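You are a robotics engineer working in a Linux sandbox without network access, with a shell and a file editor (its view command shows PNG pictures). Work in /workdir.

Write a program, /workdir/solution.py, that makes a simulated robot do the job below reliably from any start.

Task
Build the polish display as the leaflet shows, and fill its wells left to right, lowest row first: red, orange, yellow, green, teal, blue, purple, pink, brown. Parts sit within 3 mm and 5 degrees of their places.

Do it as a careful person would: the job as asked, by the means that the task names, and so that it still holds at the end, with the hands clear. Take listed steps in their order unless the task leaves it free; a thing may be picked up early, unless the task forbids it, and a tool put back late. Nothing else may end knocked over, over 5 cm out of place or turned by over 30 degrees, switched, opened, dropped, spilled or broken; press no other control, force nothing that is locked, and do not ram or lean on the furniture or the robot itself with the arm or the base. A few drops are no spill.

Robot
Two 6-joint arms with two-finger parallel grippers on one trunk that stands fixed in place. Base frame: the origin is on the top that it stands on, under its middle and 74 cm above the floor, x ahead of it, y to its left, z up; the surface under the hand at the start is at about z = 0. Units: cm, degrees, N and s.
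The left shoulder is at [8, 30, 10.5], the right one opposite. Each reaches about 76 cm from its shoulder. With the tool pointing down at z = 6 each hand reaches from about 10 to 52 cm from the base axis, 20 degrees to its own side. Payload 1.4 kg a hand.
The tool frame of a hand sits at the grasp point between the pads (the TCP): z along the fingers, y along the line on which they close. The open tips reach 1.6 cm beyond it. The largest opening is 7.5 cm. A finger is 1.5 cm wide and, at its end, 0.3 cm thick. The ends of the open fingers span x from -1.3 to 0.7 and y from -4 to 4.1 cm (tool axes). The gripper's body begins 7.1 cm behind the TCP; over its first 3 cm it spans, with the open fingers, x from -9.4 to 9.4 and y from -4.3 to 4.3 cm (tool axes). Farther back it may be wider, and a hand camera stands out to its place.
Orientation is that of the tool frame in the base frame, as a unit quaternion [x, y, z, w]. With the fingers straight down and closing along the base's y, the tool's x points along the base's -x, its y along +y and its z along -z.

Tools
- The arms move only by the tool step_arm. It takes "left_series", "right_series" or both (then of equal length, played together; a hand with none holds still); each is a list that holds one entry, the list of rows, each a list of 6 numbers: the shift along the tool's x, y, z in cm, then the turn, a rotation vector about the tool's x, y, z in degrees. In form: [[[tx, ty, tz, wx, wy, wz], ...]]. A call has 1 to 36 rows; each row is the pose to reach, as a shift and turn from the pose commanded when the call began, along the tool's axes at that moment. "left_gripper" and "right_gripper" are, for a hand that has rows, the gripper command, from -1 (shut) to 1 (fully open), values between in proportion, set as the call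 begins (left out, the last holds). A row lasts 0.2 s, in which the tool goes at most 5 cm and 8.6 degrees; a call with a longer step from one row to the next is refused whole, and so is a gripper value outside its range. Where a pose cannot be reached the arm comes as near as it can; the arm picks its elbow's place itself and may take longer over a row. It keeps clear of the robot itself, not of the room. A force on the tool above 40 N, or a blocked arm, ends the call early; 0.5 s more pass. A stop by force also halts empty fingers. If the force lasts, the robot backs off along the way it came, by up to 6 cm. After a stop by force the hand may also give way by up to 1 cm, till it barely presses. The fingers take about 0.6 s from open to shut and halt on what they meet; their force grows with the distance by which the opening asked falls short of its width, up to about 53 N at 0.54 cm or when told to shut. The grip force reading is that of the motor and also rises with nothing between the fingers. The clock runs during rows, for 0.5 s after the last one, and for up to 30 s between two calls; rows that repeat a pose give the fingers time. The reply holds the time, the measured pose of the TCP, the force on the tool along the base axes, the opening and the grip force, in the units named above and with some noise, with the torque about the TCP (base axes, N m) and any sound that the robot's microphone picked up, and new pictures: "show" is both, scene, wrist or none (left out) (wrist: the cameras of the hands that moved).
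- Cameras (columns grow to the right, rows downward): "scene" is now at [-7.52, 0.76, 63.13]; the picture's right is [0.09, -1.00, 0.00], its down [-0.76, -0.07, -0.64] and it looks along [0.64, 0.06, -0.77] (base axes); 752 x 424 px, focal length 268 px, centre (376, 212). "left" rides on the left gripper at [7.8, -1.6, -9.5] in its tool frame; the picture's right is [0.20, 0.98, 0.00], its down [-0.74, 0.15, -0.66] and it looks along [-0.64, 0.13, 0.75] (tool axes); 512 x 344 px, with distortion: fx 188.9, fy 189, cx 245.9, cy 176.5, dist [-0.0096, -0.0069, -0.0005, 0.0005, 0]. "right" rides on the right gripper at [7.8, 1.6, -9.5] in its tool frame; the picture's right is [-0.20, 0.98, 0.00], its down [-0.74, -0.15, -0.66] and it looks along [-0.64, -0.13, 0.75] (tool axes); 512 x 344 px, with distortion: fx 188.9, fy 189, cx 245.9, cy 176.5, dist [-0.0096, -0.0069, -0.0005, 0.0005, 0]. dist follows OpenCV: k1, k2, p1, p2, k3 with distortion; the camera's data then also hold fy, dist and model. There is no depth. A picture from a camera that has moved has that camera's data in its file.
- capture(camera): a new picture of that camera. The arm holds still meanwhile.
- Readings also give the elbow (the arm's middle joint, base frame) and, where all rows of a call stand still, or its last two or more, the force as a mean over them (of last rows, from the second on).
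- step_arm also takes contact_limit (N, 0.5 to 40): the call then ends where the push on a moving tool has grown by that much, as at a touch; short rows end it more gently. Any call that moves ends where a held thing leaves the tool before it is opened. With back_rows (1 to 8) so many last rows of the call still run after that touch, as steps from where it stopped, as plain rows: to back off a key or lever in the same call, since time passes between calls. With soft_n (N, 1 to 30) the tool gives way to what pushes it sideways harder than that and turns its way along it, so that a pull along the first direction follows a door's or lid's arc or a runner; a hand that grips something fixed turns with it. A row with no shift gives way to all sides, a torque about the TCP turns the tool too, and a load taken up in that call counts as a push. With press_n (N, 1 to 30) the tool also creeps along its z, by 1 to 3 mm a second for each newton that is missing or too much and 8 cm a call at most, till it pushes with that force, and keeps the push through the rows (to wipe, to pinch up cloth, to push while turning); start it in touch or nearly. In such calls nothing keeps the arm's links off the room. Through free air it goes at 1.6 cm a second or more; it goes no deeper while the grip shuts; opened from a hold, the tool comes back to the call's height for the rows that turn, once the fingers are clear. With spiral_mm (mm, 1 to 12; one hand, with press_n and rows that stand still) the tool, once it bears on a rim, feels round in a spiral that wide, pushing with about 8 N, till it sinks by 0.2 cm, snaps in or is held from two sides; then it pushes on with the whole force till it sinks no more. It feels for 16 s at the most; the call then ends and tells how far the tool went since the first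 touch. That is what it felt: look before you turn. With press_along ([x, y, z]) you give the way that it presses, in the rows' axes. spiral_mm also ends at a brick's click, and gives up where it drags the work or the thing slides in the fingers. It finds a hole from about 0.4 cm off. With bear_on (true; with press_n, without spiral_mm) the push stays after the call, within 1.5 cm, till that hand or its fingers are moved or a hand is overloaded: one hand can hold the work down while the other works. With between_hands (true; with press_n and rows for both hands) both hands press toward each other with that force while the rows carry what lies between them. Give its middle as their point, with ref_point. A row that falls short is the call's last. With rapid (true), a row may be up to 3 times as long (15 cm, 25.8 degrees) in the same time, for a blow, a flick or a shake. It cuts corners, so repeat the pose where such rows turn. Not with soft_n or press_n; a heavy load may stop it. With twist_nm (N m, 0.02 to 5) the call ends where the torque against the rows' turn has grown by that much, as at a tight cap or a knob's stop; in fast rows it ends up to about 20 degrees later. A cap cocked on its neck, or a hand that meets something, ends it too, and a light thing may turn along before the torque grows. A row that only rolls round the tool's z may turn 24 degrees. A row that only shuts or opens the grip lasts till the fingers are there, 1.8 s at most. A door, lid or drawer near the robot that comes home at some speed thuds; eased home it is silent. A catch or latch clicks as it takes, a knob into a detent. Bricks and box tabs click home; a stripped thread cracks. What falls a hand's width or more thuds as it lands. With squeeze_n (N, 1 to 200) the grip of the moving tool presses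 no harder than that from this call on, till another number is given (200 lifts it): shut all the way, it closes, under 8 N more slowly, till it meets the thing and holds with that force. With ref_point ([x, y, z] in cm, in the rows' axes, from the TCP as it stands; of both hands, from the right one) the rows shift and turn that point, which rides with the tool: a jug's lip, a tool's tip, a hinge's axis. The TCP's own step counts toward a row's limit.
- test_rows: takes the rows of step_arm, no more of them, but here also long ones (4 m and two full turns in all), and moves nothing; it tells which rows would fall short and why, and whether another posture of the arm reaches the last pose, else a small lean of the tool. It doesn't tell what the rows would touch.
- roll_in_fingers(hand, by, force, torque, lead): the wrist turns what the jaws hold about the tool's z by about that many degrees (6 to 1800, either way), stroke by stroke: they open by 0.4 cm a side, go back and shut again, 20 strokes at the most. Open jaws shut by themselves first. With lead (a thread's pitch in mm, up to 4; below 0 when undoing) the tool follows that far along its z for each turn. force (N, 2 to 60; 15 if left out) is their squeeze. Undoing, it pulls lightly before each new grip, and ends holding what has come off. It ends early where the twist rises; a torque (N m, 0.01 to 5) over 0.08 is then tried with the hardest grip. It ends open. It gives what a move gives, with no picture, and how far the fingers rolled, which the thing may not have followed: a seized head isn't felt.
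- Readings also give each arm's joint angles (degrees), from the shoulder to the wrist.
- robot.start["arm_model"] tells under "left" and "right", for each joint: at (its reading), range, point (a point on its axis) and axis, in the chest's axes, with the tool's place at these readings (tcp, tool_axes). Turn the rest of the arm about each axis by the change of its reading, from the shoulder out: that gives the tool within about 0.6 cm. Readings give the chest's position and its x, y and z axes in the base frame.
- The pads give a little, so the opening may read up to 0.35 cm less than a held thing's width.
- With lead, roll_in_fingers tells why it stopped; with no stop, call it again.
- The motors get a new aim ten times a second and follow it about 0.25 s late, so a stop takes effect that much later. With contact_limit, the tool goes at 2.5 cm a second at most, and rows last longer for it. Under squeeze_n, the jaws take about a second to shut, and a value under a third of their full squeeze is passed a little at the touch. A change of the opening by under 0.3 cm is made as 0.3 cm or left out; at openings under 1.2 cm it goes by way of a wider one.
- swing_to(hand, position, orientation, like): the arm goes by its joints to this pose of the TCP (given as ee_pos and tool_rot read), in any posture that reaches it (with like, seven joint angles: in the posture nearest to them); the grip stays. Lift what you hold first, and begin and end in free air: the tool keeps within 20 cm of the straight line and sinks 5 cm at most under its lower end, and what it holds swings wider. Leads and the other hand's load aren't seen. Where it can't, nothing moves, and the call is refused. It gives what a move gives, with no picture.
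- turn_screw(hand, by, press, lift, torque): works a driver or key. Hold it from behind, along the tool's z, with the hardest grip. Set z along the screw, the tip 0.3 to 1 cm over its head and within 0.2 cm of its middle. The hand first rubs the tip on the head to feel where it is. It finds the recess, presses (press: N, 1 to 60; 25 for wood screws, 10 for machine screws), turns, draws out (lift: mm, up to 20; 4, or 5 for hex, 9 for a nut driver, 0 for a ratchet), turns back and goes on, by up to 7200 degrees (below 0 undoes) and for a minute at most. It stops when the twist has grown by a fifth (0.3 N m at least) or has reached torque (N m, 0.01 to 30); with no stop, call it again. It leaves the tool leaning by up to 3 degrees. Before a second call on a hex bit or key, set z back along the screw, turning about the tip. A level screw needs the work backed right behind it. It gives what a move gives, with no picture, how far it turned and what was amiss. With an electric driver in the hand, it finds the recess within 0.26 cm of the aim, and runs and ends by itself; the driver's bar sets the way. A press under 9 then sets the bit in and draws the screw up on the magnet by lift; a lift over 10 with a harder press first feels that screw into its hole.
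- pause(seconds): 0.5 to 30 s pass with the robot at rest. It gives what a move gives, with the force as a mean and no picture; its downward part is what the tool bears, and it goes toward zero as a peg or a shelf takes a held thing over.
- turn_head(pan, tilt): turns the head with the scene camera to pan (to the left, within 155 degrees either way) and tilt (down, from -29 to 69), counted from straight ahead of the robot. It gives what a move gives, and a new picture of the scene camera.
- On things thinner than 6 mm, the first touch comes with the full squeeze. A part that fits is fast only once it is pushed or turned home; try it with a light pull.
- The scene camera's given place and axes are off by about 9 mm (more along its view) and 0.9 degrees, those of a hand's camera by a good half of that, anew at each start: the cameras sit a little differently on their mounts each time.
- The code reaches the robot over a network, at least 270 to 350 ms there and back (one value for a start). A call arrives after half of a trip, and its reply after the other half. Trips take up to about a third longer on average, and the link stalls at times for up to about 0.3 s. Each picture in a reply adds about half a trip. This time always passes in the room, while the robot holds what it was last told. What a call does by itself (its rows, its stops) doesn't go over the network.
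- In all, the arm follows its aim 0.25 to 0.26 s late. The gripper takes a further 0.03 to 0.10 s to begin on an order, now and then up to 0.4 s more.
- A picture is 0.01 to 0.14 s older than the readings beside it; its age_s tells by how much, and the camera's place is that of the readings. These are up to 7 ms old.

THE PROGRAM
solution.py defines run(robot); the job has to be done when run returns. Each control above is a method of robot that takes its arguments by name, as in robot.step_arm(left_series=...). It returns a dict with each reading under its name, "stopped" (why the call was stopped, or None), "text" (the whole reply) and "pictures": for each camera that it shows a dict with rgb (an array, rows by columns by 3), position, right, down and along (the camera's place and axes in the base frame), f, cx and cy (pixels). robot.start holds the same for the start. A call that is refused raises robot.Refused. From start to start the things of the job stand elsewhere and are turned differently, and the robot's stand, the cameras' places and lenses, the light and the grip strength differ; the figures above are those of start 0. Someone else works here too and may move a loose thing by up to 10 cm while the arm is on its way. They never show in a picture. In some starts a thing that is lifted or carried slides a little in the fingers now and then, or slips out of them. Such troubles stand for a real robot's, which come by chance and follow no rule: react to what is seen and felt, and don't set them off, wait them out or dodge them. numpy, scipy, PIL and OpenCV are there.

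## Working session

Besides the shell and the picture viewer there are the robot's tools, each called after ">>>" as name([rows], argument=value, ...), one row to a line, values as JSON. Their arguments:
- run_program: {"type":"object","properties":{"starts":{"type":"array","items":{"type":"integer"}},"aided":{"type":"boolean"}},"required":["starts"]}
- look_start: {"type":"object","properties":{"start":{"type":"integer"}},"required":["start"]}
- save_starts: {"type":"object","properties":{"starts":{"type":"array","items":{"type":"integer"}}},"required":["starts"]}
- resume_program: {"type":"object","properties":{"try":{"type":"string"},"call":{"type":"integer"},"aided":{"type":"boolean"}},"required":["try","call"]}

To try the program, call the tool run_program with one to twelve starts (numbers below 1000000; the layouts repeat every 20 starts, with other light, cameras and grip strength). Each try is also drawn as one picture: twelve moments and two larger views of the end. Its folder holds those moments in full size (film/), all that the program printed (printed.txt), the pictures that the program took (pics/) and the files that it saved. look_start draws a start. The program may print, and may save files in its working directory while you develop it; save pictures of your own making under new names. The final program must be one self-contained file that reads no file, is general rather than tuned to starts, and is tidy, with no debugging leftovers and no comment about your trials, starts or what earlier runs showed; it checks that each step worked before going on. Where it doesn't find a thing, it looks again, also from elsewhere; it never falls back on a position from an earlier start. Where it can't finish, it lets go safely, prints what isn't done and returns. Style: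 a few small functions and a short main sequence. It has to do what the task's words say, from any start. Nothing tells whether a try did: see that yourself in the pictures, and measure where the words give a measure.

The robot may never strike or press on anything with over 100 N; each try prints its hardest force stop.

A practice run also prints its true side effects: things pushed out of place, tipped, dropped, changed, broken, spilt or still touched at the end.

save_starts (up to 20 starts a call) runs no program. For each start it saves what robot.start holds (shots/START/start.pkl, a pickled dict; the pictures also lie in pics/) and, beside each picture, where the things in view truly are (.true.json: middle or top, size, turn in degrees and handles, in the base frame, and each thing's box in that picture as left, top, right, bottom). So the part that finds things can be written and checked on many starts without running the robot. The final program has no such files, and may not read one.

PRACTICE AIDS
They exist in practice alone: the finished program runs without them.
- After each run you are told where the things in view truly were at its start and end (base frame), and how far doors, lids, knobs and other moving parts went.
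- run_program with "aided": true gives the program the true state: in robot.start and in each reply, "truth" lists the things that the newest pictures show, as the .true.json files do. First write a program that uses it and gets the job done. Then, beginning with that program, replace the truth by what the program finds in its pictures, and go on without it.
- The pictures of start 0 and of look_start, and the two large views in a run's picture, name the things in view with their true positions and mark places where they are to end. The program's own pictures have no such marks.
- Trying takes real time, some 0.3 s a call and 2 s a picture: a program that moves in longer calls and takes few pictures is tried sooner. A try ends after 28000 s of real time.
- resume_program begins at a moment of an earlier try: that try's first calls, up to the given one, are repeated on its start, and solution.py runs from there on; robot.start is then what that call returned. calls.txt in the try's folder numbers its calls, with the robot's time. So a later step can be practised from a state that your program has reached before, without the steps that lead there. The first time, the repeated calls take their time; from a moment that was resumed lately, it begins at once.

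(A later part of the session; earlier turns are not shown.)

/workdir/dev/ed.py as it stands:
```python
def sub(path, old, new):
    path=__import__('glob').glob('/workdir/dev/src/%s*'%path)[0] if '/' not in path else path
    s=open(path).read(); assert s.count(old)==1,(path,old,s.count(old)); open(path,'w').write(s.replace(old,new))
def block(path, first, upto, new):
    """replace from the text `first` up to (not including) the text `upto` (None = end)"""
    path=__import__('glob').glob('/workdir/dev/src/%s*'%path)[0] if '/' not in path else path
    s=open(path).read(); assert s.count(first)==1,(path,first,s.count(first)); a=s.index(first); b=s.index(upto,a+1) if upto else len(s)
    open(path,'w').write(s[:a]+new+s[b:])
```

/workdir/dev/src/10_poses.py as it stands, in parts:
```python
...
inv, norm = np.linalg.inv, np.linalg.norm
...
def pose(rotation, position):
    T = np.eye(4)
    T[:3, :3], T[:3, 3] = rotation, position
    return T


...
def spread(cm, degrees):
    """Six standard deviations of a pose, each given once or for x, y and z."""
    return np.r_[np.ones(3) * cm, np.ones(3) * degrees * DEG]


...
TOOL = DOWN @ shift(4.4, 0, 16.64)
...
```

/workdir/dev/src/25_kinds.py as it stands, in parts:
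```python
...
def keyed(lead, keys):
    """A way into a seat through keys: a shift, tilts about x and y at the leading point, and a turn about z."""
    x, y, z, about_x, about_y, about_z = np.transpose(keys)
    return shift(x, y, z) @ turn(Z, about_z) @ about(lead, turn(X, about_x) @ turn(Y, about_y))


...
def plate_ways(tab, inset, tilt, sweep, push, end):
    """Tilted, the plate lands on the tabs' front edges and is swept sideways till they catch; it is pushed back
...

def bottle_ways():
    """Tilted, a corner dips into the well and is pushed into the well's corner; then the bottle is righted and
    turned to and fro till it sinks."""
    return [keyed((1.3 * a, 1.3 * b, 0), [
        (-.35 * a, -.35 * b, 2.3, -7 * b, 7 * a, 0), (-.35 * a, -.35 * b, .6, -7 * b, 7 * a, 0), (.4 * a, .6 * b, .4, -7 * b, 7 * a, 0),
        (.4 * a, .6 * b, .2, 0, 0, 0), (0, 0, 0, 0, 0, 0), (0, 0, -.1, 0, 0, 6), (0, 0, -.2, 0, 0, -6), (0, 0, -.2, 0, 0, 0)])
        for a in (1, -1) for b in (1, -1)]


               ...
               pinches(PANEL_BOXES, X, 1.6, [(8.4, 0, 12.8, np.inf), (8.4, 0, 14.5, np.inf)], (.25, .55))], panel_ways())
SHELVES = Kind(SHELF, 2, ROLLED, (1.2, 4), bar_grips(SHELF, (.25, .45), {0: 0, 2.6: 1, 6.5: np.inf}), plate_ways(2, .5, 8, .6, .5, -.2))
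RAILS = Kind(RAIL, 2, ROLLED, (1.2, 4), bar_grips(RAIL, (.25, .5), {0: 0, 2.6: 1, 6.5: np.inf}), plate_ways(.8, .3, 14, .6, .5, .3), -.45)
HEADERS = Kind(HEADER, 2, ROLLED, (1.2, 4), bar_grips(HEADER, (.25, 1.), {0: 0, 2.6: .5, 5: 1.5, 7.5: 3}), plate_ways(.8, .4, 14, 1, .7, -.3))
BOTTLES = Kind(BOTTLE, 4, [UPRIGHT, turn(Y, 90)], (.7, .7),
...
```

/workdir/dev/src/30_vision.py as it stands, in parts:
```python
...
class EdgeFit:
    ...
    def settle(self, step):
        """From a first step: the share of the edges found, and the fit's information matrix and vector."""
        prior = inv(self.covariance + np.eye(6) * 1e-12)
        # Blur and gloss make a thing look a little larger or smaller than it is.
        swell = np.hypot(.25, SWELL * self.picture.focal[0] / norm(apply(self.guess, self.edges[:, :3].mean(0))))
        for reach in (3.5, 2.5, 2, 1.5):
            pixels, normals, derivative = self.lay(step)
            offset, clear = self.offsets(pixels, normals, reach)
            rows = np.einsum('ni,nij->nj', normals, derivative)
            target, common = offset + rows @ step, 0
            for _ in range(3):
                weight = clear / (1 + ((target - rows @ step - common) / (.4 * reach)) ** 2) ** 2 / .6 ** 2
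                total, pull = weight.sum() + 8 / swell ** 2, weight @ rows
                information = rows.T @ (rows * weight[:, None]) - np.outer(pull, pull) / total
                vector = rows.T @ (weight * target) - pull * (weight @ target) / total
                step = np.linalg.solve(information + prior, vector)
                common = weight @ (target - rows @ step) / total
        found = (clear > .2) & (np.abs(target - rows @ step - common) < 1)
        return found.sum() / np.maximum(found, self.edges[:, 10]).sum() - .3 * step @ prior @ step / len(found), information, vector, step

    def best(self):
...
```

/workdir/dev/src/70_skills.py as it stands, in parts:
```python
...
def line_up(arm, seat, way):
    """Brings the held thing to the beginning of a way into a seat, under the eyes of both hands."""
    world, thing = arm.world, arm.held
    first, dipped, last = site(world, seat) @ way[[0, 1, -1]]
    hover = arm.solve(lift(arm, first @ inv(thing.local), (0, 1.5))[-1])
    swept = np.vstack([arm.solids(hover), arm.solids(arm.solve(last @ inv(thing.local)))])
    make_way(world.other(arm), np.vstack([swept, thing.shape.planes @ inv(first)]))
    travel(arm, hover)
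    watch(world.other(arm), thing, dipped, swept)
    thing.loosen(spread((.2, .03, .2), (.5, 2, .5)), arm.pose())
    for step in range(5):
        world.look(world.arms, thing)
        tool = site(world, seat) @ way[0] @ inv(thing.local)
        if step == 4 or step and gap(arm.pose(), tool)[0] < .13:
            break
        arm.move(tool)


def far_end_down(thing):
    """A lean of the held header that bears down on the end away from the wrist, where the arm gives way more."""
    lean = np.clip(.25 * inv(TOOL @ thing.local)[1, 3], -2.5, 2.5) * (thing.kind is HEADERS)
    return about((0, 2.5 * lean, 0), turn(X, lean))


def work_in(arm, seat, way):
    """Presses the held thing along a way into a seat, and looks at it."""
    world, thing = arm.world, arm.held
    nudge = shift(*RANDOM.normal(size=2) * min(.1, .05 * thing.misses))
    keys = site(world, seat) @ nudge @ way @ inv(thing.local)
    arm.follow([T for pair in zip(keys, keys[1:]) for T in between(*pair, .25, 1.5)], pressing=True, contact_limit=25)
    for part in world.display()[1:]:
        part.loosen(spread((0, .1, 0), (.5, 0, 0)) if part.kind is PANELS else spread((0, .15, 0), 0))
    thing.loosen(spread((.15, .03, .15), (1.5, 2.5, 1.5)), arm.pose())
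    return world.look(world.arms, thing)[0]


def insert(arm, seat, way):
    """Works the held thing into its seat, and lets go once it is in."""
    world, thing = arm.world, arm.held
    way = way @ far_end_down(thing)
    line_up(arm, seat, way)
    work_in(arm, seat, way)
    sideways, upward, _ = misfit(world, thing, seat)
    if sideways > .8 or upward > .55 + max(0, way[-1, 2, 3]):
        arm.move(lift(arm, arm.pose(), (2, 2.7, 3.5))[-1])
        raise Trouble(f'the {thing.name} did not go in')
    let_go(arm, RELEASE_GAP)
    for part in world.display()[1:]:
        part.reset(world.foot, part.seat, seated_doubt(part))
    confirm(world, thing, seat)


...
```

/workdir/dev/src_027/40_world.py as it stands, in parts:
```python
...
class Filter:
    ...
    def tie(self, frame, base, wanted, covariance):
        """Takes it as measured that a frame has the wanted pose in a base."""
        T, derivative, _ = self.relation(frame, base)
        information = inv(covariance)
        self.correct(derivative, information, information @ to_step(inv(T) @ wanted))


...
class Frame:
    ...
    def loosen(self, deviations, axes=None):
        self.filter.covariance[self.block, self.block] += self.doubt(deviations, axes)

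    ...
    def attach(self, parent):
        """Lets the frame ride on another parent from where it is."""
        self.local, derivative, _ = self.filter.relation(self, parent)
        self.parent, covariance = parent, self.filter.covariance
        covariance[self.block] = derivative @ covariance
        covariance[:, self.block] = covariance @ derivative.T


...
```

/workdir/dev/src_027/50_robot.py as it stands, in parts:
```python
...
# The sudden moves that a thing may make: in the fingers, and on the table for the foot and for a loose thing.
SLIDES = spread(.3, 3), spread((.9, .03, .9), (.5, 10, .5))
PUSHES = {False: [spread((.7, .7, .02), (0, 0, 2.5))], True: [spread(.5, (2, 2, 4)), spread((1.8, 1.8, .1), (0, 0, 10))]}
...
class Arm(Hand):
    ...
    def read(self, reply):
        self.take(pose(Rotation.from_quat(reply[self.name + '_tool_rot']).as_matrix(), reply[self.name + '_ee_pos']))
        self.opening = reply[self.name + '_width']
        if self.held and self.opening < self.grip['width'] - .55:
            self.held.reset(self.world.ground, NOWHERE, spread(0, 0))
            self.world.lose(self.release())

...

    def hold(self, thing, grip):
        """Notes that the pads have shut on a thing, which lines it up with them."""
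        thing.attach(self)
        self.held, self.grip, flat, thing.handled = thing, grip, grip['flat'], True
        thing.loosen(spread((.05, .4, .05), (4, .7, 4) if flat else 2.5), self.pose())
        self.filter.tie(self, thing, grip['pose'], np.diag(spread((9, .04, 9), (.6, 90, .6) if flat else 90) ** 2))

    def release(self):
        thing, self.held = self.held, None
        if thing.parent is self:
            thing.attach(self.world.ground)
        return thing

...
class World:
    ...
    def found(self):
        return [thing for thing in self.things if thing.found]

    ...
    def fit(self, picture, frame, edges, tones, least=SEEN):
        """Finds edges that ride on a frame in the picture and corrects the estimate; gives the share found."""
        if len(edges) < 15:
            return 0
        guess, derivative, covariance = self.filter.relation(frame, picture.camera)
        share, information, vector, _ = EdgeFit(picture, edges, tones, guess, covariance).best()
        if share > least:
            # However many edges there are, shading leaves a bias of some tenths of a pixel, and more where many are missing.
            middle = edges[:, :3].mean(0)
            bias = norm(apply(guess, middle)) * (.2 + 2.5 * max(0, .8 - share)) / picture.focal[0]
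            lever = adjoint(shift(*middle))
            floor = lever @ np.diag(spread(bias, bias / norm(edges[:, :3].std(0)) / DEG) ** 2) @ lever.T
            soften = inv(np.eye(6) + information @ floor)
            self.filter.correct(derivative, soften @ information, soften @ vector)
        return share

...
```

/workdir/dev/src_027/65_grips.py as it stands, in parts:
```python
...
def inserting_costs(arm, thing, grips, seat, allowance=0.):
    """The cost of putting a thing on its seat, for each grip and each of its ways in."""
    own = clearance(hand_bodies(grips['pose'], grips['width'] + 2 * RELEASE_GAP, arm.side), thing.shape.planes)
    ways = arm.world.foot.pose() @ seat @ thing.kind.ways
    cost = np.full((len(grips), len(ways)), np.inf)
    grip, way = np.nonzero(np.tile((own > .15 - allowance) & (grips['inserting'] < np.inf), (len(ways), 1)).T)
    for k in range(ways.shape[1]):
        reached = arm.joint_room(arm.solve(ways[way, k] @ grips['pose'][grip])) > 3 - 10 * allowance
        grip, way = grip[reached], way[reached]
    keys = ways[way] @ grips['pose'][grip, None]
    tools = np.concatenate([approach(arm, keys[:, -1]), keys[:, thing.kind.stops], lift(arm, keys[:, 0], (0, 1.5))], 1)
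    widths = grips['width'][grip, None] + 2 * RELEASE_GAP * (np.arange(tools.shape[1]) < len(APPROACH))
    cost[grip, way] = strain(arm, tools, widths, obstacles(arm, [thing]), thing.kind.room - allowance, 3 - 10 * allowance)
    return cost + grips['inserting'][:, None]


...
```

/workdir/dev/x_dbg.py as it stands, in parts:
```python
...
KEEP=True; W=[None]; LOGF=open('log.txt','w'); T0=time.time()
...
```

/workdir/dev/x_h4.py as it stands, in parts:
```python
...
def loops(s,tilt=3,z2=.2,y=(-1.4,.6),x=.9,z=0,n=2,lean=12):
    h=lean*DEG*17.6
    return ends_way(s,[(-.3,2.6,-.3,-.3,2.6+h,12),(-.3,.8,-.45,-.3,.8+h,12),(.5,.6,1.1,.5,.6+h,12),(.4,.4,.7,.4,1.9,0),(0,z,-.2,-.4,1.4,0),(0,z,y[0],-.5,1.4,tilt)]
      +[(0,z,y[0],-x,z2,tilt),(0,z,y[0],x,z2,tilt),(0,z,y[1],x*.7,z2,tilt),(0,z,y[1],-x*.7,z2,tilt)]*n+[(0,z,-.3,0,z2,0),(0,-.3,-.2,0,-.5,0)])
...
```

```bash
cd /workdir && for f in dev/x_h4.py dev/x_dbg.py dev/x_resume.py dev/ed.py dev/build.sh; do echo "## $f"; cat $f; done; nproc; free -g
```

```text
## dev/x_h4.py
HT=[]
def hinge(s,lean,tilt,inset=.3,yaw=2.2,push=1.3,bias=0,down=1.5,zin=0.):
    """s: the end that goes in first"""
    K=[(-inset,s*inset,2.6,-s*lean,-tilt,0),(-inset,s*inset+bias*.4,.8,-s*lean,-tilt,0),(.5,-s*push+bias*.5,.6,-s*lean,-tilt,0),
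       (.4,-s*.7*push+bias*.5,.4,-s*5,0,0),(0,bias*.5,zin,-s*4,0,0),(0,bias*.5,zin,-s*4,0,yaw*.6),(0,bias*.7,zin,-s*down,0,yaw*.6),(0,bias*.7,zin,-s*down,0,-yaw),(0,bias*.7+.3,zin,-s*down,0,yaw),(0,bias*.7-.3,zin,-s*down,0,-yaw),(0,bias*.7,zin,-s*down,0,0),(0,bias*.5,-.3,0,0,0)]
    x,y,z,ax,ay,az=np.transpose(K)
    return shift(x,y,z)@about((-.4,s*9.2,0),turn(Z,az)@turn(X,ax)@turn(Y,ay))
def ends_way(s,K):
    '''keys: x and z of the first end, y toward the second end, x and z of the second end, tilt'''
    x,z,y,x2,z2,tilt=np.transpose(K)
    return shift(x,-s*y,z)@about((-.4,s*9.2,0),turn(Z,s*(x2-x)/17.6/DEG)@turn(X,-s*(z2-z)/17.6/DEG)@turn(Y,-tilt))
def loops(s,tilt=3,z2=.2,y=(-1.4,.6),x=.9,z=0,n=2,lean=12):
    h=lean*DEG*17.6
    return ends_way(s,[(-.3,2.6,-.3,-.3,2.6+h,12),(-.3,.8,-.45,-.3,.8+h,12),(.5,.6,1.1,.5,.6+h,12),(.4,.4,.7,.4,1.9,0),(0,z,-.2,-.4,1.4,0),(0,z,y[0],-.5,1.4,tilt)]
      +[(0,z,y[0],-x,z2,tilt),(0,z,y[0],x,z2,tilt),(0,z,y[1],x*.7,z2,tilt),(0,z,y[1],-x*.7,z2,tilt)]*n+[(0,z,-.3,0,z2,0),(0,-.3,-.2,0,-.5,0)])
def both(inset,lean,bias,amp=1.,z=0):
    K=np.array([(-inset,0,2.8,0,-14,0),(-inset,0,1.15,0,-14,0),(-inset,amp,1.1,0,-14,0),(-inset,-amp,1,0,-14,0),(-inset,.67*amp,1,0,-14,0),(-inset,0,1,0,-14,0),
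       (.7,0,.7,0,-14,.7),(.7,0,.6,0,-14,-.7),(.4,0,.4,0,-2,0),(0,0,-.2,0,-1.5,0)],float); K[:,3]=-lean; K[1:,1]+=bias; K[1:6,2]+=z
    return keyed((-.4,-8.8*np.sign(lean),0),K)
def run(robot):
    w,steps=resumed(robot,STATE); seat=steps[-1][1]; thing=w.things[-1]; arm=thing.parent; R={}
    held=np.array([arm.grip],GRIP); held['pose']=inv(thing.local); costs=inserting_costs(arm,thing,held,seat,.2)[0]
    flip=pose(np.round(thing.kind.ways[costs.argmin()][-1,:3,:3]),0); say('wrist',apply(flip,inv(TOOL@thing.local)[:3,3]),gname(arm.grip),loud=True)
    f=[x for x in robot.start['truth'] if 'foot' in x['name']][0]; F=shift(*f['centre'])@turn(Z,f['yaw']+90)@shift(z=-.9)
    try:
      for rep in range(REPS):
        for name,way in VARIANTS.items():
            way=way@flip; room=arm.joint_room(arm.solve(site(w,seat)@way@inv(thing.local))).min()
            if room<-6: say(name,'out of reach',room); continue
            line_up(arm,seat,way); thing.misses=0
            if KEEP:
                q=w.other(arm).true_joints(); HT.append((w.robot.n,'free',header_truth(w))); travel(w.other(arm),q)
            if rep<TRACE:
                S=site(w,seat); keys=S@way@inv(thing.local); P=np.array([(0,-8.8,0),(0,8.8,0)])
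                for k in range(1,len(keys)-1):
                    arm.follow(between(keys[k-1],keys[k],.25,1.5),pressing=True,contact_limit=25)
                    c,r=(apply(inv(S)@T@flip,P)-P for T in (keys[k]@thing.local,thing.pose())); say('    key',k,'cmd',*c.round(1),'read',*r.round(2))
            work_in(arm,seat,way[-2:] if rep<TRACE else way)
            E=inv(site(w,seat))@thing.pose()@flip; ends=apply(E,[(0,-8.8,0),(0,8.8,0)])-[(0,-8.8,0),(0,8.8,0)]
            code=''.join('o' if abs(e[0])>.55 else 'T' if e[2]>.8 else 'i' for e in ends); t=header_truth(w)
            HT.append((w.robot.n,'pressed',t))
            tt=(apply(inv(F@seat),t[0]['centre'])-(0,0,1.8),t[0]['yaw']-f['yaw'],t[0]['tilt']) if t else None
            R.setdefault(name,[]).append(code+('?' if not t else '+' if tt[0][2]<.38 and abs(tt[0][0])<.3 else '-'))
            say(name,code,ends[0].round(2),ends[1].round(2),'pivot %.0f'%gap(inv(thing.local),arm.grip['pose'])[1],'room %.0f'%room,'true',*tt or ())
            arm.move(lift(arm,arm.pose(),(2,2.7,3.5))[-1])
    finally:
        save(); pickle.dump(HT,open('ht.pkl','wb'))
        for k,v in R.items(): print(k,' '.join(v))
## dev/x_dbg.py
# ---- dev only: logging, overlays, recording
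import pickle, time
np.set_printoptions(precision=2,suppress=True,linewidth=170)
class Rec:
    """records all replies, so that they can be played again offline"""
    def __init__(s,robot): s.robot=robot; s.start=robot.start; s.Refused=robot.Refused; s.n=0; s.f=open('rec.pkl','wb'); pickle.dump(('start',{},robot.start),s.f); s.truth=robot.start.get('truth') or []; s.last=robot.start
    def __getattr__(s,name):
        def call(**k):
            r=getattr(s.robot,name)(**k); s.n+=1; s.last=r
            if r.get('truth'): s.truth=r['truth']
            if r['stopped']: say('STOP',r['stopped'][:90])
            pickle.dump((name,k,{a:b for a,b in r.items()} if KEEP else None),s.f); return r
        return call
KEEP=True; W=[None]; LOGF=open('log.txt','w'); T0=time.time()
def say(*a,loud=False):
    t='[%d] '%(W[0].robot.n if W[0] else 0)+' '.join(map(str,a)); LOGF.write(t+'\n'); LOGF.flush()
    if loud: print(t)
def tru(thing):
    key={'side panel':'panel'}.get(thing.name,thing.name.split()[0]+(' gel' if thing.kind is BOTTLES else ''))
    c=[t for t in W[0].robot.truth if key in t['name']]
    if not c: return '-'
    m=thing.middle(); t=min(c,key=lambda t:norm(m-t['centre']))
    return 'T%s y%d t%d d%s t%d'%(t['centre'],t['yaw'],t['tilt'],(m-t['centre']).round(2),np.degrees(np.arccos(np.clip(thing.pose()[2,2],-1,1))))
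def st(T): return str((to_step(T)/spread(1,1)).round(2))
_fit=World.fit
def _dfit(self,picture,frame,edges,tones,least=SEEN):
    share=_fit(self,picture,frame,edges,tones,least)
    if len(edges)>=15: picture.__dict__.setdefault('marks',[]).append((getattr(frame,'name','?'),share,frame,edges))
    return share
World.fit=_dfit
def draw(p,name,flip,k=2):
    im=cv2.resize((255*(np.clip(p.rgb[...,::-1],0,255)/255.)**.75).astype(np.uint8),None,fx=k,fy=k,interpolation=cv2.INTER_CUBIC)
    for _,share,frame,edges in {m[2]:m for m in getattr(p,'marks',[])}.values():
        b=p.project(apply(inv(p.camera.pose())@frame.pose(),edges[:,:3]))
        for q in b: cv2.circle(im,tuple(int(round(v*16)) for v in np.clip((q+.5)*k-.5,-9e3,9e3)),10,(0,0,255) if share>SEEN else (255,0,255),-1,cv2.LINE_AA,4)
    if flip: im=cv2.rotate(im,cv2.ROTATE_180)
    cv2.putText(im,name,(5,22),0,.7,(0,200,0),2); cv2.imwrite('d'+name+'.jpg',im,[1,88])
def dump(w):
    for key,p in w.pictures.items():
        draw(p,'%03d_%s'%(w.robot.n,getattr(key,'name','scene')),key is not w.head)
        say('  see',getattr(key,'name','scene'),' '.join('%s %.2f'%(m[0].split()[0][:4],m[1]) for m in getattr(p,'marks',[])))
_look=World.look
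def _dlook(self,arms,target=None,good=.7):
    r=_look(self,arms,target,good); dump(self)
    if target: say('   target',target.name,np.round(r,2),tru(target))
    return r
World.look=_dlook
_wi=World.__init__
def _dwi(self,robot): _wi(self,Rec(robot)); W[0]=self
World.__init__=_dwi
_det=detect
def detect(world,pictures,thing):
    t0=time.time(); _det(world,pictures,thing)
    say('  detect',thing.name,'FOUND '+tru(thing) if thing.found else 'hint %s'%thing.hint,' '.join('%.2f/%.2f'%v for v in getattr(thing,'log',[])),'%.1fs'%(time.time()-t0))
    if thing.found:
        for key,p in world.pictures.items(): draw(p,'%03d_%s'%(world.robot.n,getattr(key,'name','scene')),key is not world.head)
def gname(g): G=g['pose']; return '%s%.1f/%d@(%.1f,%.1f,%.1f)'%('' if g['flat'] else 'c',g['width'],round(np.degrees(np.arccos(np.clip(-G[2,2],-1,1)))),*G[:3,3])
def wrap(name,before,after=None):
    f=globals()[name]
    def g(*a,**k):
        if before: say(name,before(*a,**k))
        t0=time.time()
        try: r=f(*a,**k)
        except Trouble as e: say('  !!',name,e); raise
        if after: say('  ->',name,after(r,*a,**k),'%.0fs'%(time.time()-t0))
        return r
    globals()[name]=g
if 'close_in' in globals():
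    wrap('close_in',lambda arm,thing,grip:'%s %s %s'%(arm.name,thing.name,gname(grip)),lambda r,arm,thing,grip:'w %.2f err %s %s'%(arm.opening,st(inv(grip['pose'])@inv(thing.pose())@arm.pose()),tru(thing)))
    wrap('insert',lambda arm,seat,way:'%s %s'%(arm.name,arm.held.name))
    wrap('misfit',None,lambda r,world,thing,seat:'%s %s %s'%(np.round(r,2),st(inv(seat)@inv(world.foot.pose())@thing.pose()),tru(thing)))
    wrap('plan_pick',None,lambda r,*a:r[0].name+' '+gname(r[1]))
    wrap('hand_over',lambda giver,joints,grip:'%s %s'%(giver.name,joints.round(0)))
    wrap('confirm',None,lambda r,*a:'OK'); wrap('put_down',lambda arm:arm.name)
    def print(*a): say(*a,loud=False); __builtins__['print'](('[%d] '%W[0].robot.n)+' '.join(map(str,a))) if isinstance(__builtins__,dict) else __builtins__.print(('[%d] '%W[0].robot.n)+' '.join(map(str,a)))
    _run=run
    def run(robot):
        try: _run(robot)
        finally:
            print('seated',sum(t.seat is not None for t in W[0].things),'misses',sum(t.misses for t in W[0].things),'clock',W[0].robot.last.get('clock'),'real %.0f'%(time.time()-T0),'MB',__import__('resource').getrusage(0).ru_maxrss//1024)
            if KEEP: save()
# ---- event script for offline replay of the estimator
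import io
EV=[]; DEPTH=[0]
KINDS=dict(LEAFLETS=LEAFLETS,FEET=FEET,PANELS=PANELS,SHELVES=SHELVES,RAILS=RAILS,HEADERS=HEADERS,BOTTLES=BOTTLES)
def objs(w): return [w,w.ground,w.neck,w.head,w.filter,w.robot]+[x for a in w.arms for x in (a,a.stand,a.mount,a.camera)]+w.things
def enc(x):
    w=W[0]
    for i,o in enumerate(objs(w)):
        if o is x: return ('@obj',i)
    for n,k in KINDS.items():
        if x is k: return ('@kind',n)
        if x is k.shape: return ('@shape',n)
    if isinstance(x,Picture): return None
    if isinstance(x,dict): return {a:enc(b) for a,b in x.items() if a not in ('pictures','blocks')}
    if isinstance(x,(list,tuple)): return type(x)(enc(b) for b in x)
    return x.copy() if isinstance(x,(np.ndarray,np.void)) else x
def snapshot(): w=W[0]; EV.append(('snap',w.robot.n,[enc(vars(o)) if o is not w.robot else None for o in objs(w)]))
def spy(cls,name):
    f=getattr(cls,name)
    def g(self,*a,**k):
        if not DEPTH[0] and W[0] and W[0].things and not W[0].surveying:
            EV.append((name,W[0].robot.n,enc(self),() if name=='take' else enc(a),enc(k),[t.seat for t in W[0].things]))
        DEPTH[0]+=1
        try: return f(self,*a,**k)
        finally: DEPTH[0]-=1
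    setattr(cls,name,g)
for c,names in ((World,'take observe lose'),(Arm,'hold release shake'),(Frame,'loosen reset attach')):
    for n in names.split(): spy(c,n)
_search=search
def search(world):
    say('search'); DEPTH[0]+=1
    try: _search(world)
    finally: DEPTH[0]-=1; snapshot()
def save(): W[0].robot.f.flush(); pickle.dump(EV,open('events.pkl','wb'))
def header_truth(w):
    t=_header_truth(w)
    if not t:
        for a in w.arms:
            if not a.held: travel(a,REST[a.side])
    return t or _header_truth(w)
def _header_truth(w):
    h=w.things[-1]; d=h.middle()-w.neck.place[:3,3]; f=w.__dict__.get('f_') or w.robot.robot.turn_head(pan=0,tilt=10)['pictures']['scene']['f']; w.f_=f
    r=w.robot.robot.turn_head(pan=float(np.degrees(np.arctan2(d[1],d[0]))),tilt=float(np.degrees(np.arctan2(-d[2],norm(d[:2]))-np.arctan(212/f))+4.5))
    return [t for t in r.get('truth',[]) if 'header' in t['name']]
## dev/x_resume.py
# ---- dev only: start from a dumped state
def resumed(robot,path):
    w=World(robot); steps=list_steps(w); set_state(w,pickle.load(open(path,'rb'))); w.surveying=False
    for things,seat in steps:
        for t in things:
            if t.seat is not None and np.allclose(t.seat,seat): t.seat=seat
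    for a in w.arms: a.read(robot.start); a.command=a.reading; a.free_moves=0; a.pressing=False
    snapshot(); w.look(w.arms); return w,steps
## dev/ed.py
def sub(path, old, new):
    path=__import__('glob').glob('/workdir/dev/src/%s*'%path)[0] if '/' not in path else path
    s=open(path).read(); assert s.count(old)==1,(path,old,s.count(old)); open(path,'w').write(s.replace(old,new))
def block(path, first, upto, new):
    """replace from the text `first` up to (not including) the text `upto` (None = end)"""
    path=__import__('glob').glob('/workdir/dev/src/%s*'%path)[0] if '/' not in path else path
    s=open(path).read(); assert s.count(first)==1,(path,first,s.count(first)); a=s.index(first); b=s.index(upto,a+1) if upto else len(s)
    open(path,'w').write(s[:a]+new+s[b:])
## dev/build.sh
#!/bin/bash
# build.sh [extra files] -> solution.py
cd /workdir; cat dev/src/*.py "$@" > solution.py; python3 -c "import ast;ast.parse(open('solution.py').read())"
2
               total        used        free      shared  buff/cache   available
Mem:               3           0           3           0           0           3
Swap:              0           0           0
```

```bash
cd /workdir && cp -r dev/src dev/src_036 && python3 - <<'E'
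exec(open('dev/ed.py').read())
sub('30',"""                weight = clear / (1 + ((target - rows @ step - common) / (.4 * reach)) ** 2) ** 2 / .6 ** 2
""","""                weight = clear * trust / (1 + ((target - rows @ step - common) / (.4 * reach)) ** 2) ** 2 / .6 ** 2
""")
sub('30',"""        prior = inv(self.covariance + np.eye(6) * 1e-12)
""","""        prior, trust = inv(self.covariance + np.eye(6) * 1e-12), self.edges[:, 10] ** 2
""")
sub('30',"""        return found.sum() / np.maximum(found, self.edges[:, 10]).sum() - .3 * step @ prior @ step / len(found), information, vector, step
""","""        share = found.sum() / np.maximum(found, self.edges[:, 10]).sum() - .3 * step @ prior @ step / len(found)
        # Neighbouring points err alike, so many of them tell little more than a few dozen.
        worth = 1 / (1 + len(found) / 40)
        return share, information * worth, vector * worth
""")
sub('50',"share, information, vector, _ = EdgeFit","share, information, vector = EdgeFit")
sub('50',"SLIDES = spread(.3, 3), spread","SLIDES = spread((.3, .15, .3), (1, 3, 1)), spread")
block('50',"    def hold(self","    def release(",'''    def hold(self, thing, grip):
        """Notes that the pads have shut on a thing."""
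        thing.attach(self)
        self.held, self.grip, thing.handled = thing, grip, True
        self.align(spread((.05, .4, .05), (4, .7, 4) if grip['flat'] else 2.5))

    def align(self, deviations):
        """Notes that the held thing may have moved by so much, but lies midway between the pads and lined up with them."""
        self.held.loosen(deviations, self.pose())
        self.filter.tie(self, self.held, self.grip['pose'], np.diag(spread((9, .05, 9), (.5, 90, .5) if self.grip['flat'] else 90) ** 2))

''')
sub('70',"    thing.loosen(spread((.2, .03, .2), (.5, 2, .5)), arm.pose())\n","    arm.align(spread((.2, .05, .2), (1, 2, 1)))\n")
block('70',"def far_end_down","def work_in","")
sub('70',"    way = way @ far_end_down(thing)\n","")
sub('25',"plate_ways(.8, .4, 14, 1, .7, -.3))","plate_ways(.8, .3, 14, .6, .5, -.2))")
sub('/workdir/dev/x_dbg.py',"(Arm,'hold release shake')","(Arm,'hold align release shake')")
E
grep -n "plate_ways(" dev/src_027/25_kinds.py | cut -c1-220
cat > /tmp/cfg.py <<'E'
STATE='/workdir/state_026_start9_451.pkl'; REPS=4; KEEP=False; TRACE=0
VARIANTS={'l6':loops(-1,n=1,x=.6),'l6t7':loops(-1,n=1,x=.6,tilt=7),'plate':plate_ways(.8,.3,14,.6,.5,-.2)[0]}
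E
dev/build.sh dev/x_dbg.py dev/state.py dev/x_resume.py dev/x_h4.py /tmp/cfg.py
```

```text
41:def plate_ways(tab, inset, tilt, end):
87:SHELVES = Kind(SHELF, 2, ROLLED, (1.2, 4), bar_grips(SHELF, (.25, .45), {0: 0, 2.6: 1, 6.5: np.inf}), plate_ways(2, .5, 8, -.2))
88:RAILS = Kind(RAIL, 2, ROLLED, (1.2, 4), bar_grips(RAIL, (.25, .5), {0: 0, 2.6: 1, 6.5: np.inf}), plate_ways(.8, .3, 14, .3), -.45)
89:HEADERS = Kind(HEADER, 2, ROLLED, (1.2, 4), bar_grips(HEADER, (.25, 1.), {0: 0, 2.6: .5, 5: 1.5, 7.5: 3}), plate_ways(.8, .3, 14, -.1))
```

>>> resume_program(try="026_start9", call=451, aided=true)

```text
start 9: the program ran to its end; ended at 1794 s after 171 calls; force stops 0; side effects: riser sign is still touched; picture: runs/037_start9/film.png
truly, at the start (base frame, cm): marble display foot middle [37.5, 15.7, 0.9], turned -90.0 degrees; stepped side panel middle [33.7, 53.1, 11.0], turned -86.0 degrees; stepped side panel middle [34.1, 47.7, 11.0], turned -86.0 degrees; white display shelf middle [35.2, 32.6, 1.6], turned 4.0 degrees; square red gel bottle middle [54.8, -11.4, 1.3], turned -75.0 degrees; square orange gel bottle middle [32.1, -25.4, 4.0], turned -90.0 degrees; square yellow gel bottle middle [48.9, -27.6, 4.0], turned 72.0 degrees; white display shelf middle [37.3, -5.0, 1.6], turned 0.0 degrees; square green gel bottle middle [42.5, -25.4, 4.0], turned -90.0 degrees; square teal gel bottle middle [12.9, -18.0, 3.2], turned 156.0 degrees; square blue gel bottle middle [42.5, -19.2, 4.0], turned -90.0 degrees; white display shelf middle [37.3, -12.2, 1.6], turned 0.0 degrees; square purple gel bottle middle [37.3, -25.4, 4.0], turned -90.0 degrees; square pink gel bottle middle [32.1, -19.2, 4.0], turned -90.0 degrees; square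 brown gel bottle middle [15.3, -11.3, 3.2], turned -85.0 degrees; gold front rail middle [34.8, 38.1, 1.7], turned 4.0 degrees
truly, at the end (base frame, cm): marble display foot middle [37.5, 15.7, 0.9], turned -90.0 degrees; stepped side panel middle [37.5, 6.9, 10.6], turned -90.0 degrees; stepped side panel middle [37.5, 24.5, 10.6], turned -90.0 degrees; white display shelf middle [42.6, 15.7, 11.8], turned -90.0 degrees; square red gel bottle middle [32.6, 20.9, 7.8], turned 0.0 degrees; square orange gel bottle middle [32.6, 15.7, 7.8], turned 0.0 degrees; square yellow gel bottle middle [32.6, 10.5, 7.8], turned -179.0 degrees; white display shelf middle [37.6, 15.7, 8.3], turned -90.0 degrees; square green gel bottle middle [37.6, 20.9, 11.3], turned -90.0 degrees; square teal gel bottle middle [37.6, 15.7, 11.3], turned -89.0 degrees; square blue gel bottle middle [37.6, 10.5, 11.3], turned -90.0 degrees; white display shelf middle [32.6, 15.7, 4.8], turned 90.0 degrees; square purple gel bottle middle [42.6, 20.8, 14.8], turned 0.0 degrees; square pink gel bottle middle [42.6, 15.6, 14.8], turned -1.0 degrees; square brown gel bottle middle [42.6, 10.4, 14.8], turned 0.0 degrees; pink header sign middle [46.0, 16.0, 23.8], turned -90.0 degrees
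[1] [1] wrist [  0.05 -18.44  14.57] 1.6/60@(0.0,-6.1,2.5)
[156] l6 ii? ii+ ii+ ii+
[156] l6t7 iT? ii- iT- ii+
[156] plate ii+ ii+ ii+ ii+
```

```bash
cd /workdir && grep -v "detect\|  see\|   target" runs/037_start9/log.txt | cut -c1-190
```

```text
[1] wrist [  0.05 -18.44  14.57] 1.6/60@(0.0,-6.1,2.5)
[1] [1] wrist [  0.05 -18.44  14.57] 1.6/60@(0.0,-6.1,2.5)
[21] l6 ii [ 0.03 -0.06  0.23] [ 0.04 -0.06  0.17] pivot 0 room 8 true
[33] l6t7 iT [0.05 0.07 0.35] [0.03 0.05 1.04] pivot 1 room 9 true
[48] plate ii [0.04 0.11 0.13] [0.08 0.11 0.14] pivot 1 room 4 true [0.  0.2 0.1] 0.0 2
[63] l6 ii [ 0.03 -0.02  0.09] [ 0.03 -0.02  0.13] pivot 1 room 3 true [ 0.  -0.1  0.1] 0.0 1
[76] l6t7 ii [ 0.03 -0.06  0.29] [ 0.15 -0.07  0.67] pivot 1 room 5 true [ 0.  -0.2  0.5] 0.0 1
[85] plate ii [0.04 0.03 0.14] [0.17 0.03 0.19] pivot 1 room 2 true [0.  0.1 0.2] 0.0 2
[96] l6 ii [ 0.03 -0.08  0.09] [ 0.13 -0.08  0.23] pivot 1 room 3 true [ 0.  -0.2  0.2] 0.0 1
[105] l6t7 iT [ 0.04 -0.01  0.52] [ 0.09 -0.02  1.06] pivot 1 room 4 true [0.  0.  0.8] 0.0 2
[114] plate ii [0.04 0.06 0.13] [0.13 0.06 0.26] pivot 1 room 2 true [0.  0.2 0.2] 0.0 2
[127] l6 ii [ 0.03 -0.05  0.1 ] [ 0.17 -0.05  0.34] pivot 1 room 3 true [ 0.  -0.1  0.2] 0.0 1
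[142] l6t7 ii [ 0.03 -0.09  0.14] [ 0.15 -0.09  0.38] pivot 1 room 3 true [ 0.  -0.2  0.3] 0.0 1
[155] plate ii [0.03 0.05 0.13] [0.13 0.05 0.17] pivot 1 room 3 true [0.  0.2 0.2] 0.0 2
[156] l6 ii? ii+ ii+ ii+
[156] l6t7 iT? ii- iT- ii+
[156] plate ii+ ii+ ii+ ii+
```

```bash
cd /workdir
cat > /tmp/cfg.py <<'E'
STATE='/workdir/state_026_start7_490.pkl'; REPS=6; KEEP=False; TRACE=0
VARIANTS={'plate':plate_ways(.8,.3,14,.6,.5,-.2)[0],'l6':loops(-1,n=1,x=.6)}
E
dev/build.sh dev/x_dbg.py dev/state.py dev/x_resume.py dev/x_h4.py /tmp/cfg.py
```

```text
(no output)
```

>>> resume_program(try="026_start7", call=490, aided=true)

```text
start 7: the program ran to its end; ended at 1942 s after 179 calls; force stops 0; side effects: riser sign is still touched; picture: runs/038_start7/film.png
truly, at the start (base frame, cm): marble display foot middle [35.5, 14.3, 0.9], turned -90.0 degrees; stepped side panel middle [34.0, 53.3, 11.0], turned -91.0 degrees; stepped side panel middle [33.9, 47.9, 11.0], turned -91.0 degrees; white display shelf middle [33.5, 32.7, 1.6], turned -1.0 degrees; square red gel bottle middle [37.3, -19.2, 4.0], turned -90.0 degrees; square orange gel bottle middle [32.1, -25.4, 4.0], turned -90.0 degrees; square yellow gel bottle middle [55.2, -28.9, 1.2], turned -89.0 degrees; white display shelf middle [36.3, -3.9, 1.6], turned -167.0 degrees; square green gel bottle middle [43.8, -26.9, 4.0], turned 70.0 degrees; square teal gel bottle middle [16.8, -14.2, 3.2], turned -61.0 degrees; square blue gel bottle middle [42.5, -19.2, 4.0], turned -90.0 degrees; white display shelf middle [37.3, -12.2, 1.6], turned 0.0 degrees; square purple gel bottle middle [37.3, -25.4, 4.0], turned -90.0 degrees; square pink gel bottle middle [32.1, -19.2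, 4.0], turned -90.0 degrees; square brown gel bottle middle [9.2, -16.8, 3.2], turned 40.0 degrees; gold front rail middle [36.0, 37.6, 1.7], turned 175.0 degrees
truly, at the end (base frame, cm): marble display foot middle [35.5, 14.3, 0.9], turned -90.0 degrees; stepped side panel middle [35.5, 5.5, 10.6], turned -90.0 degrees; stepped side panel middle [35.6, 23.1, 10.6], turned -90.0 degrees; white display shelf middle [40.6, 14.2, 11.8], turned -90.0 degrees; square red gel bottle middle [30.7, 19.5, 7.8], turned 0.0 degrees; square orange gel bottle middle [30.6, 14.3, 7.8], turned 0.0 degrees; square yellow gel bottle middle [30.5, 9.1, 7.8], turned -1.0 degrees; white display shelf middle [35.6, 14.3, 8.3], turned -90.0 degrees; square green gel bottle middle [35.6, 19.5, 11.3], turned 89.0 degrees; square teal gel bottle middle [35.7, 14.2, 11.3], turned 0.0 degrees; square blue gel bottle middle [35.6, 9.1, 11.3], turned -1.0 degrees; white display shelf middle [30.6, 14.3, 4.8], turned 90.0 degrees; square purple gel bottle middle [40.7, 19.4, 14.8], turned 0.0 degrees; square pink gel bottle middle [40.7, 14.2, 14.8], turned -1.0 degrees; square brown gel bottle middle [40.6, 9.0, 14.8], turned 179.0 degrees; pink header sign middle [43.9, 14.1, 25.0], turned -90.0 degrees
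[1] [1] wrist [ -0.06 -18.25  14.6 ] 1.6/60@(-0.0,6.1,2.4)
[162] plate iT? ii+ ii+ iT- ii+ iT-
[162] l6 ii? ii+ ii+ ii? ii+ ii?
```

```bash
cd /workdir && grep -v "detect\|  see\|   target" runs/038_start7/log.txt | cut -c1-190
```

```text
[1] wrist [ -0.06 -18.25  14.6 ] 1.6/60@(-0.0,6.1,2.4)
[1] [1] wrist [ -0.06 -18.25  14.6 ] 1.6/60@(-0.0,6.1,2.4)
[16] plate iT [0.02 0.1  0.64] [-0.06  0.1   1.1 ] pivot 1 room 25 true
[30] l6 ii [ 0.02 -0.04  0.08] [ 0.17 -0.04  0.19] pivot 0 room 25 true
[41] plate ii [0.02 0.05 0.09] [0.08 0.04 0.26] pivot 1 room 24 true [0.  0.2 0.2] 0.0 2
[52] l6 ii [ 0.01 -0.05  0.08] [ 0.12 -0.05  0.18] pivot 1 room 25 true [ 0.  -0.1  0.1] 0.0 1
[61] plate ii [0.01 0.06 0.09] [0.04 0.06 0.31] pivot 1 room 24 true [0.  0.1 0.2] 0.0 3
[74] l6 ii [ 0.   -0.02  0.08] [ 0.06 -0.02  0.28] pivot 1 room 25 true [ 0.  -0.1  0.2] 0.0 1
[90] plate iT [0.02 0.1  0.6 ] [0.12 0.09 1.12] pivot 1 room 25 true [-0.1  0.2  0.9] 0.0 2
[106] l6 ii [ 0.01 -0.03  0.07] [ 0.28 -0.03  0.1 ] pivot 1 room 24 true
[117] plate ii [0.01 0.07 0.12] [0.14 0.07 0.24] pivot 0 room 24 true [0.  0.1 0.2] 0.0 3
[130] l6 ii [-0.01 -0.08  0.09] [ 0.04 -0.08  0.2 ] pivot 0 room 25 true [ 0.  -0.3  0.2] 0.0 1
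[145] plate iT [0.04 0.19 0.62] [-0.09  0.18  1.21] pivot 0 room 25 true [-0.1  0.5  0.9] 0.0 3
[161] l6 ii [ 0.01 -0.07  0.07] [ 0.19 -0.07  0.16] pivot 0 room 25 true
[162] plate iT? ii+ ii+ iT- ii+ iT-
[162] l6 ii? ii+ ii+ ii? ii+ ii?
```

```bash
cd /workdir && python3 - <<'E'
exec(open('dev/ed.py').read())
block('25',"def plate_ways(","def bottle_ways(",'''def plate_ways(tab, inset, tilt, end):
    """Tilted, the plate lands on the tabs' front edges and is swept sideways till they catch; it is pushed back
    against them, with a waggle that brings both ends home, and levelled."""
    return [keyed((-tab / 2, 0, 0), [
        (-inset, 0, 2.8, 0, -tilt, 0), (-inset, 0, 1.05, 0, -tilt, 0), (-inset, .6, 1, 0, -tilt, 0), (-inset, -.6, .9, 0, -tilt, 0),
        (-inset, .4, .8, 0, -tilt, 0), (-inset, 0, .8, 0, -tilt, 0), (.5, 0, .7, 0, -tilt, .7), (.5, 0, .6, 0, -tilt, -.7),
        (.4, 0, .4, 0, -2, 0), (0, 0, end, 0, -1.5, 0)])]


def header_ways():
    """The posts sway, so the ends go in one by one: the first dips over its tab and is pushed against the tab's corner;
    then the second is led round over its tab till it drops."""
    return [keyed((-.4, 9.2 * s, 0), np.array([
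        (-.3, .3, 2.6, -12, -12, 0), (-.3, .45, .8, -12, -12, 0), (.5, -1.1, .6, -12, -12, 0), (.4, -.7, .4, -5, 0, 0),
        (-.2, .2, 0, -4.5, 0, -1.3), (-.25, 1.4, 0, -4.5, -3, -1.6), (-.3, 1.4, 0, -.6, -3, -2), (.3, 1.4, 0, -.6, -3, 2),
        (.2, -.6, 0, -.6, -3, 1.4), (-.2, -.6, 0, -.6, -3, -1.4), (0, .3, 0, -.6, 0, 0), (0, .2, -.3, .6, 0, 0)]) * (1, s, 1, s, 1, s))
        for s in (1, -1)]


''')
sub('25',"plate_ways(2, .5, 8, .6, .5, -.2)","plate_ways(2, .5, 8, -.2)")
sub('25',"plate_ways(.8, .3, 14, .6, .5, .3)","plate_ways(.8, .3, 14, .3)")
sub('25',"plate_ways(.8, .3, 14, .6, .5, -.2))","header_ways())")
sub('65',"""    return cost + grips['inserting'][:, None]
""","""    if thing.kind is HEADERS:
        # The arm is stiffer at the end near its wrist, so that end should dip first.
        cost[grip, way] += .3 * ((keys[:, 1] - keys[:, -1]) @ inv(TOOL))[:, 2, 3]
    return cost + grips['inserting'][:, None]
""")
E
cat dev/t50.py; cat dev/all.sh; cat dev/fake.py
```

```text
import sys
ARGS=sys.argv[1:]; __name__='x'
exec(open('/workdir/dev/fake.py').read())
def built(n):
    rb=Fake(n); w=World(rb); w.n=n; steps=list_steps(w); survey(w); used=[]
    for things,seat in steps[:-1]:
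        t=next(t for t in things if t.seat is None); t.seat=seat; t.reset(w.foot,seat,spread(0,0))
    return w,steps
if ARGS:
  for n in map(int,ARGS):
    w,steps=built(n); th=w.things[-1]; seat=steps[-1][1]; G=th.kind.grips; out=[]
    for arm in w.arms:
        c=inserting_costs(arm,th,G,seat).min(1)
        for width in (1.6,3.6):
            ok=(G['width']==width)&np.isfinite(c)
            if ok.any():
                wr=(G['pose']@inv(TOOL))[:,:3,3]; i=np.flatnonzero(ok)[np.abs(wr[ok,1]).argmin()]; j=np.flatnonzero(ok)[np.abs(G['pose'][ok,1,3]).argmin()]
                out.append('%s%.1f n%d |wy|>=%.0f(wx%.0f,wz%.0f,gy%.0f,c%.0f) gy>=%.0f'%(arm.name[0].upper(),width,ok.sum(),abs(wr[i,1]),wr[i,0],wr[i,2],G['pose'][i,1,3],c[i],abs(G['pose'][j,1,3])))
    print(n,w.foot.pose()[:2,3].round(0),' | '.join(out),flush=True)
#!/bin/bash
export OMP_NUM_THREADS=1 OPENBLAS_NUM_THREADS=1; cd /workdir
(timeout 560 python3 dev/fake.py 0 2 4 6 8 10 12 14 16 18 > /tmp/f0.txt 2>&1 &  timeout 560 python3 dev/fake.py 1 3 5 7 9 11 13 15 17 19 > /tmp/f1.txt 2>&1; wait)
cat /tmp/f0.txt /tmp/f1.txt | uniq -c | sed 's/@-\?0//g; s/^ *1 //; s/Trying again: //' | cut -c1-330
# offline kinematic stand-in: python3 dev/fake.py layouts...
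exec(open('/workdir/dev/lib.py').read())
import traceback
def tpose(t,shape):
    if shape is BOTTLE and t['tilt']>45:
        return shift(*t['centre'])@turn(Z,t['yaw']+RANDOM.choice([0,90,180,270]))@turn(Y,90)@shift(z=-3.2)
    return shift(*t['centre'])@turn(Z,t['yaw']+90)@shift(z=-t['size'][2]/2)
LY=0
class Fake:
    Refused=KeyboardInterrupt
    def __init__(s,n):
        s.start=start(n); s.T={a:tool_pose(s.start,a) for a in ('left','right')}; s.w={'left':7.5,'right':7.5}; s.calls=0; s.rows=0; s.gw=0; s.pics=0
    def step_arm(s,**k):
        s.calls+=1
        for a in s.T:
            if a+'_series' in k:
                rows=np.array(k[a+'_series'][0]); assert 0<len(rows)<=36,len(rows); s.rows+=len(rows); s.pics+='show' in k
                P=[np.eye(4)]+[to_pose(r*spread(1,1)) for r in rows]
                for A,B in zip(P,P[1:]): g=gap(A,B); assert g[0]<=5 and g[1]<=8.6,g
                s.T[a]=s.T[a]@P[-1]
            if a+'_gripper' in k: s.w[a]=3.75*(k[a+'_gripper']+1) or s.gw
        r={'pictures':{},'stopped':None}
        for a in s.T: r.update({a+'_ee_pos':s.T[a][:3,3],a+'_tool_rot':Rotation.from_matrix(s.T[a][:3,:3]).as_quat(),a+'_width':s.w[a]})
        return r
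def survey(w):
    T=truth(w.n); used=[]
    key={'foot':'foot','side panel':'panel','shelf':'shelf','rail':'rail','header':'header'}
    for th in w.things:
        if th.kind is LEAFLETS: continue
        c=[t for t in T if key.get(th.name,th.name.split()[0]+' gel') in t['name'] and t not in used]
        if c: used.append(c[0]); P=tpose(c[0],th.shape)
        elif th.name=='header':
            p=min((t for t in w.things if t.kind is PANELS),key=lambda t:t.local[1,3]); P=p.local@shift(0,-5,-.1)@turn(Z,90)
        elif th.name=='side panel': P=w.things[2].local@shift(y=5.4)
        elif th.name=='rail':
            p=min((t for t in w.things if t.kind is PANELS),key=lambda t:t.local[1,3]); P=p.local@shift(0,-9.6,-.1)@turn(Z,90)
        else: print('missing',th.name); P=shift(20,-8-3*len(used)%9,0)
        th.reset(w.ground,P,spread(.01,.1)); th.found=True
    F=w.foot.pose(); L=w.things[0]; L.reset(w.ground,F@shift(25,-2,13.3)@turn(Y,-60),spread(0,0)); L.found=True
    for a in w.arms:
        a.move(shift(0,-2*a.side,6)@a.pose()@turn(Y,-20)); travel(a,REST[a.side])
def search(w): w.stale=False
World.observe=lambda s,t=None,g=0:(1,100)
_ci=close_in
def close_in(arm,thing,grip):
    arm.world.robot.gw=grip['width']; _ci(arm,thing,grip); G=grip['pose']
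    LOG.append('%s%s%.1f/%d@%.0f'%(arm.name[0].upper(),'' if grip['flat'] else 'c',grip['width'],round(np.degrees(np.arccos(-G[2,2]))),G[1,3]))
if __name__=='__main__':
  for n in map(int,sys.argv[1:]):
    t0=time.time(); rb=Fake(n); w=World(rb); w.n=n; steps=list_steps(w); out=[]
    try:
        survey(w)
        for things,seat in steps:
            LOG=[]; install(w,things,seat); out.append(things[0].name[:3]+':'+'>'.join(LOG))
    except Trouble as e: out.append('FAIL '+str(e))
    print(n,'%ds'%(time.time()-t0),rb.calls,'calls',rb.pics,'pics',' '.join(out),flush=True)
```

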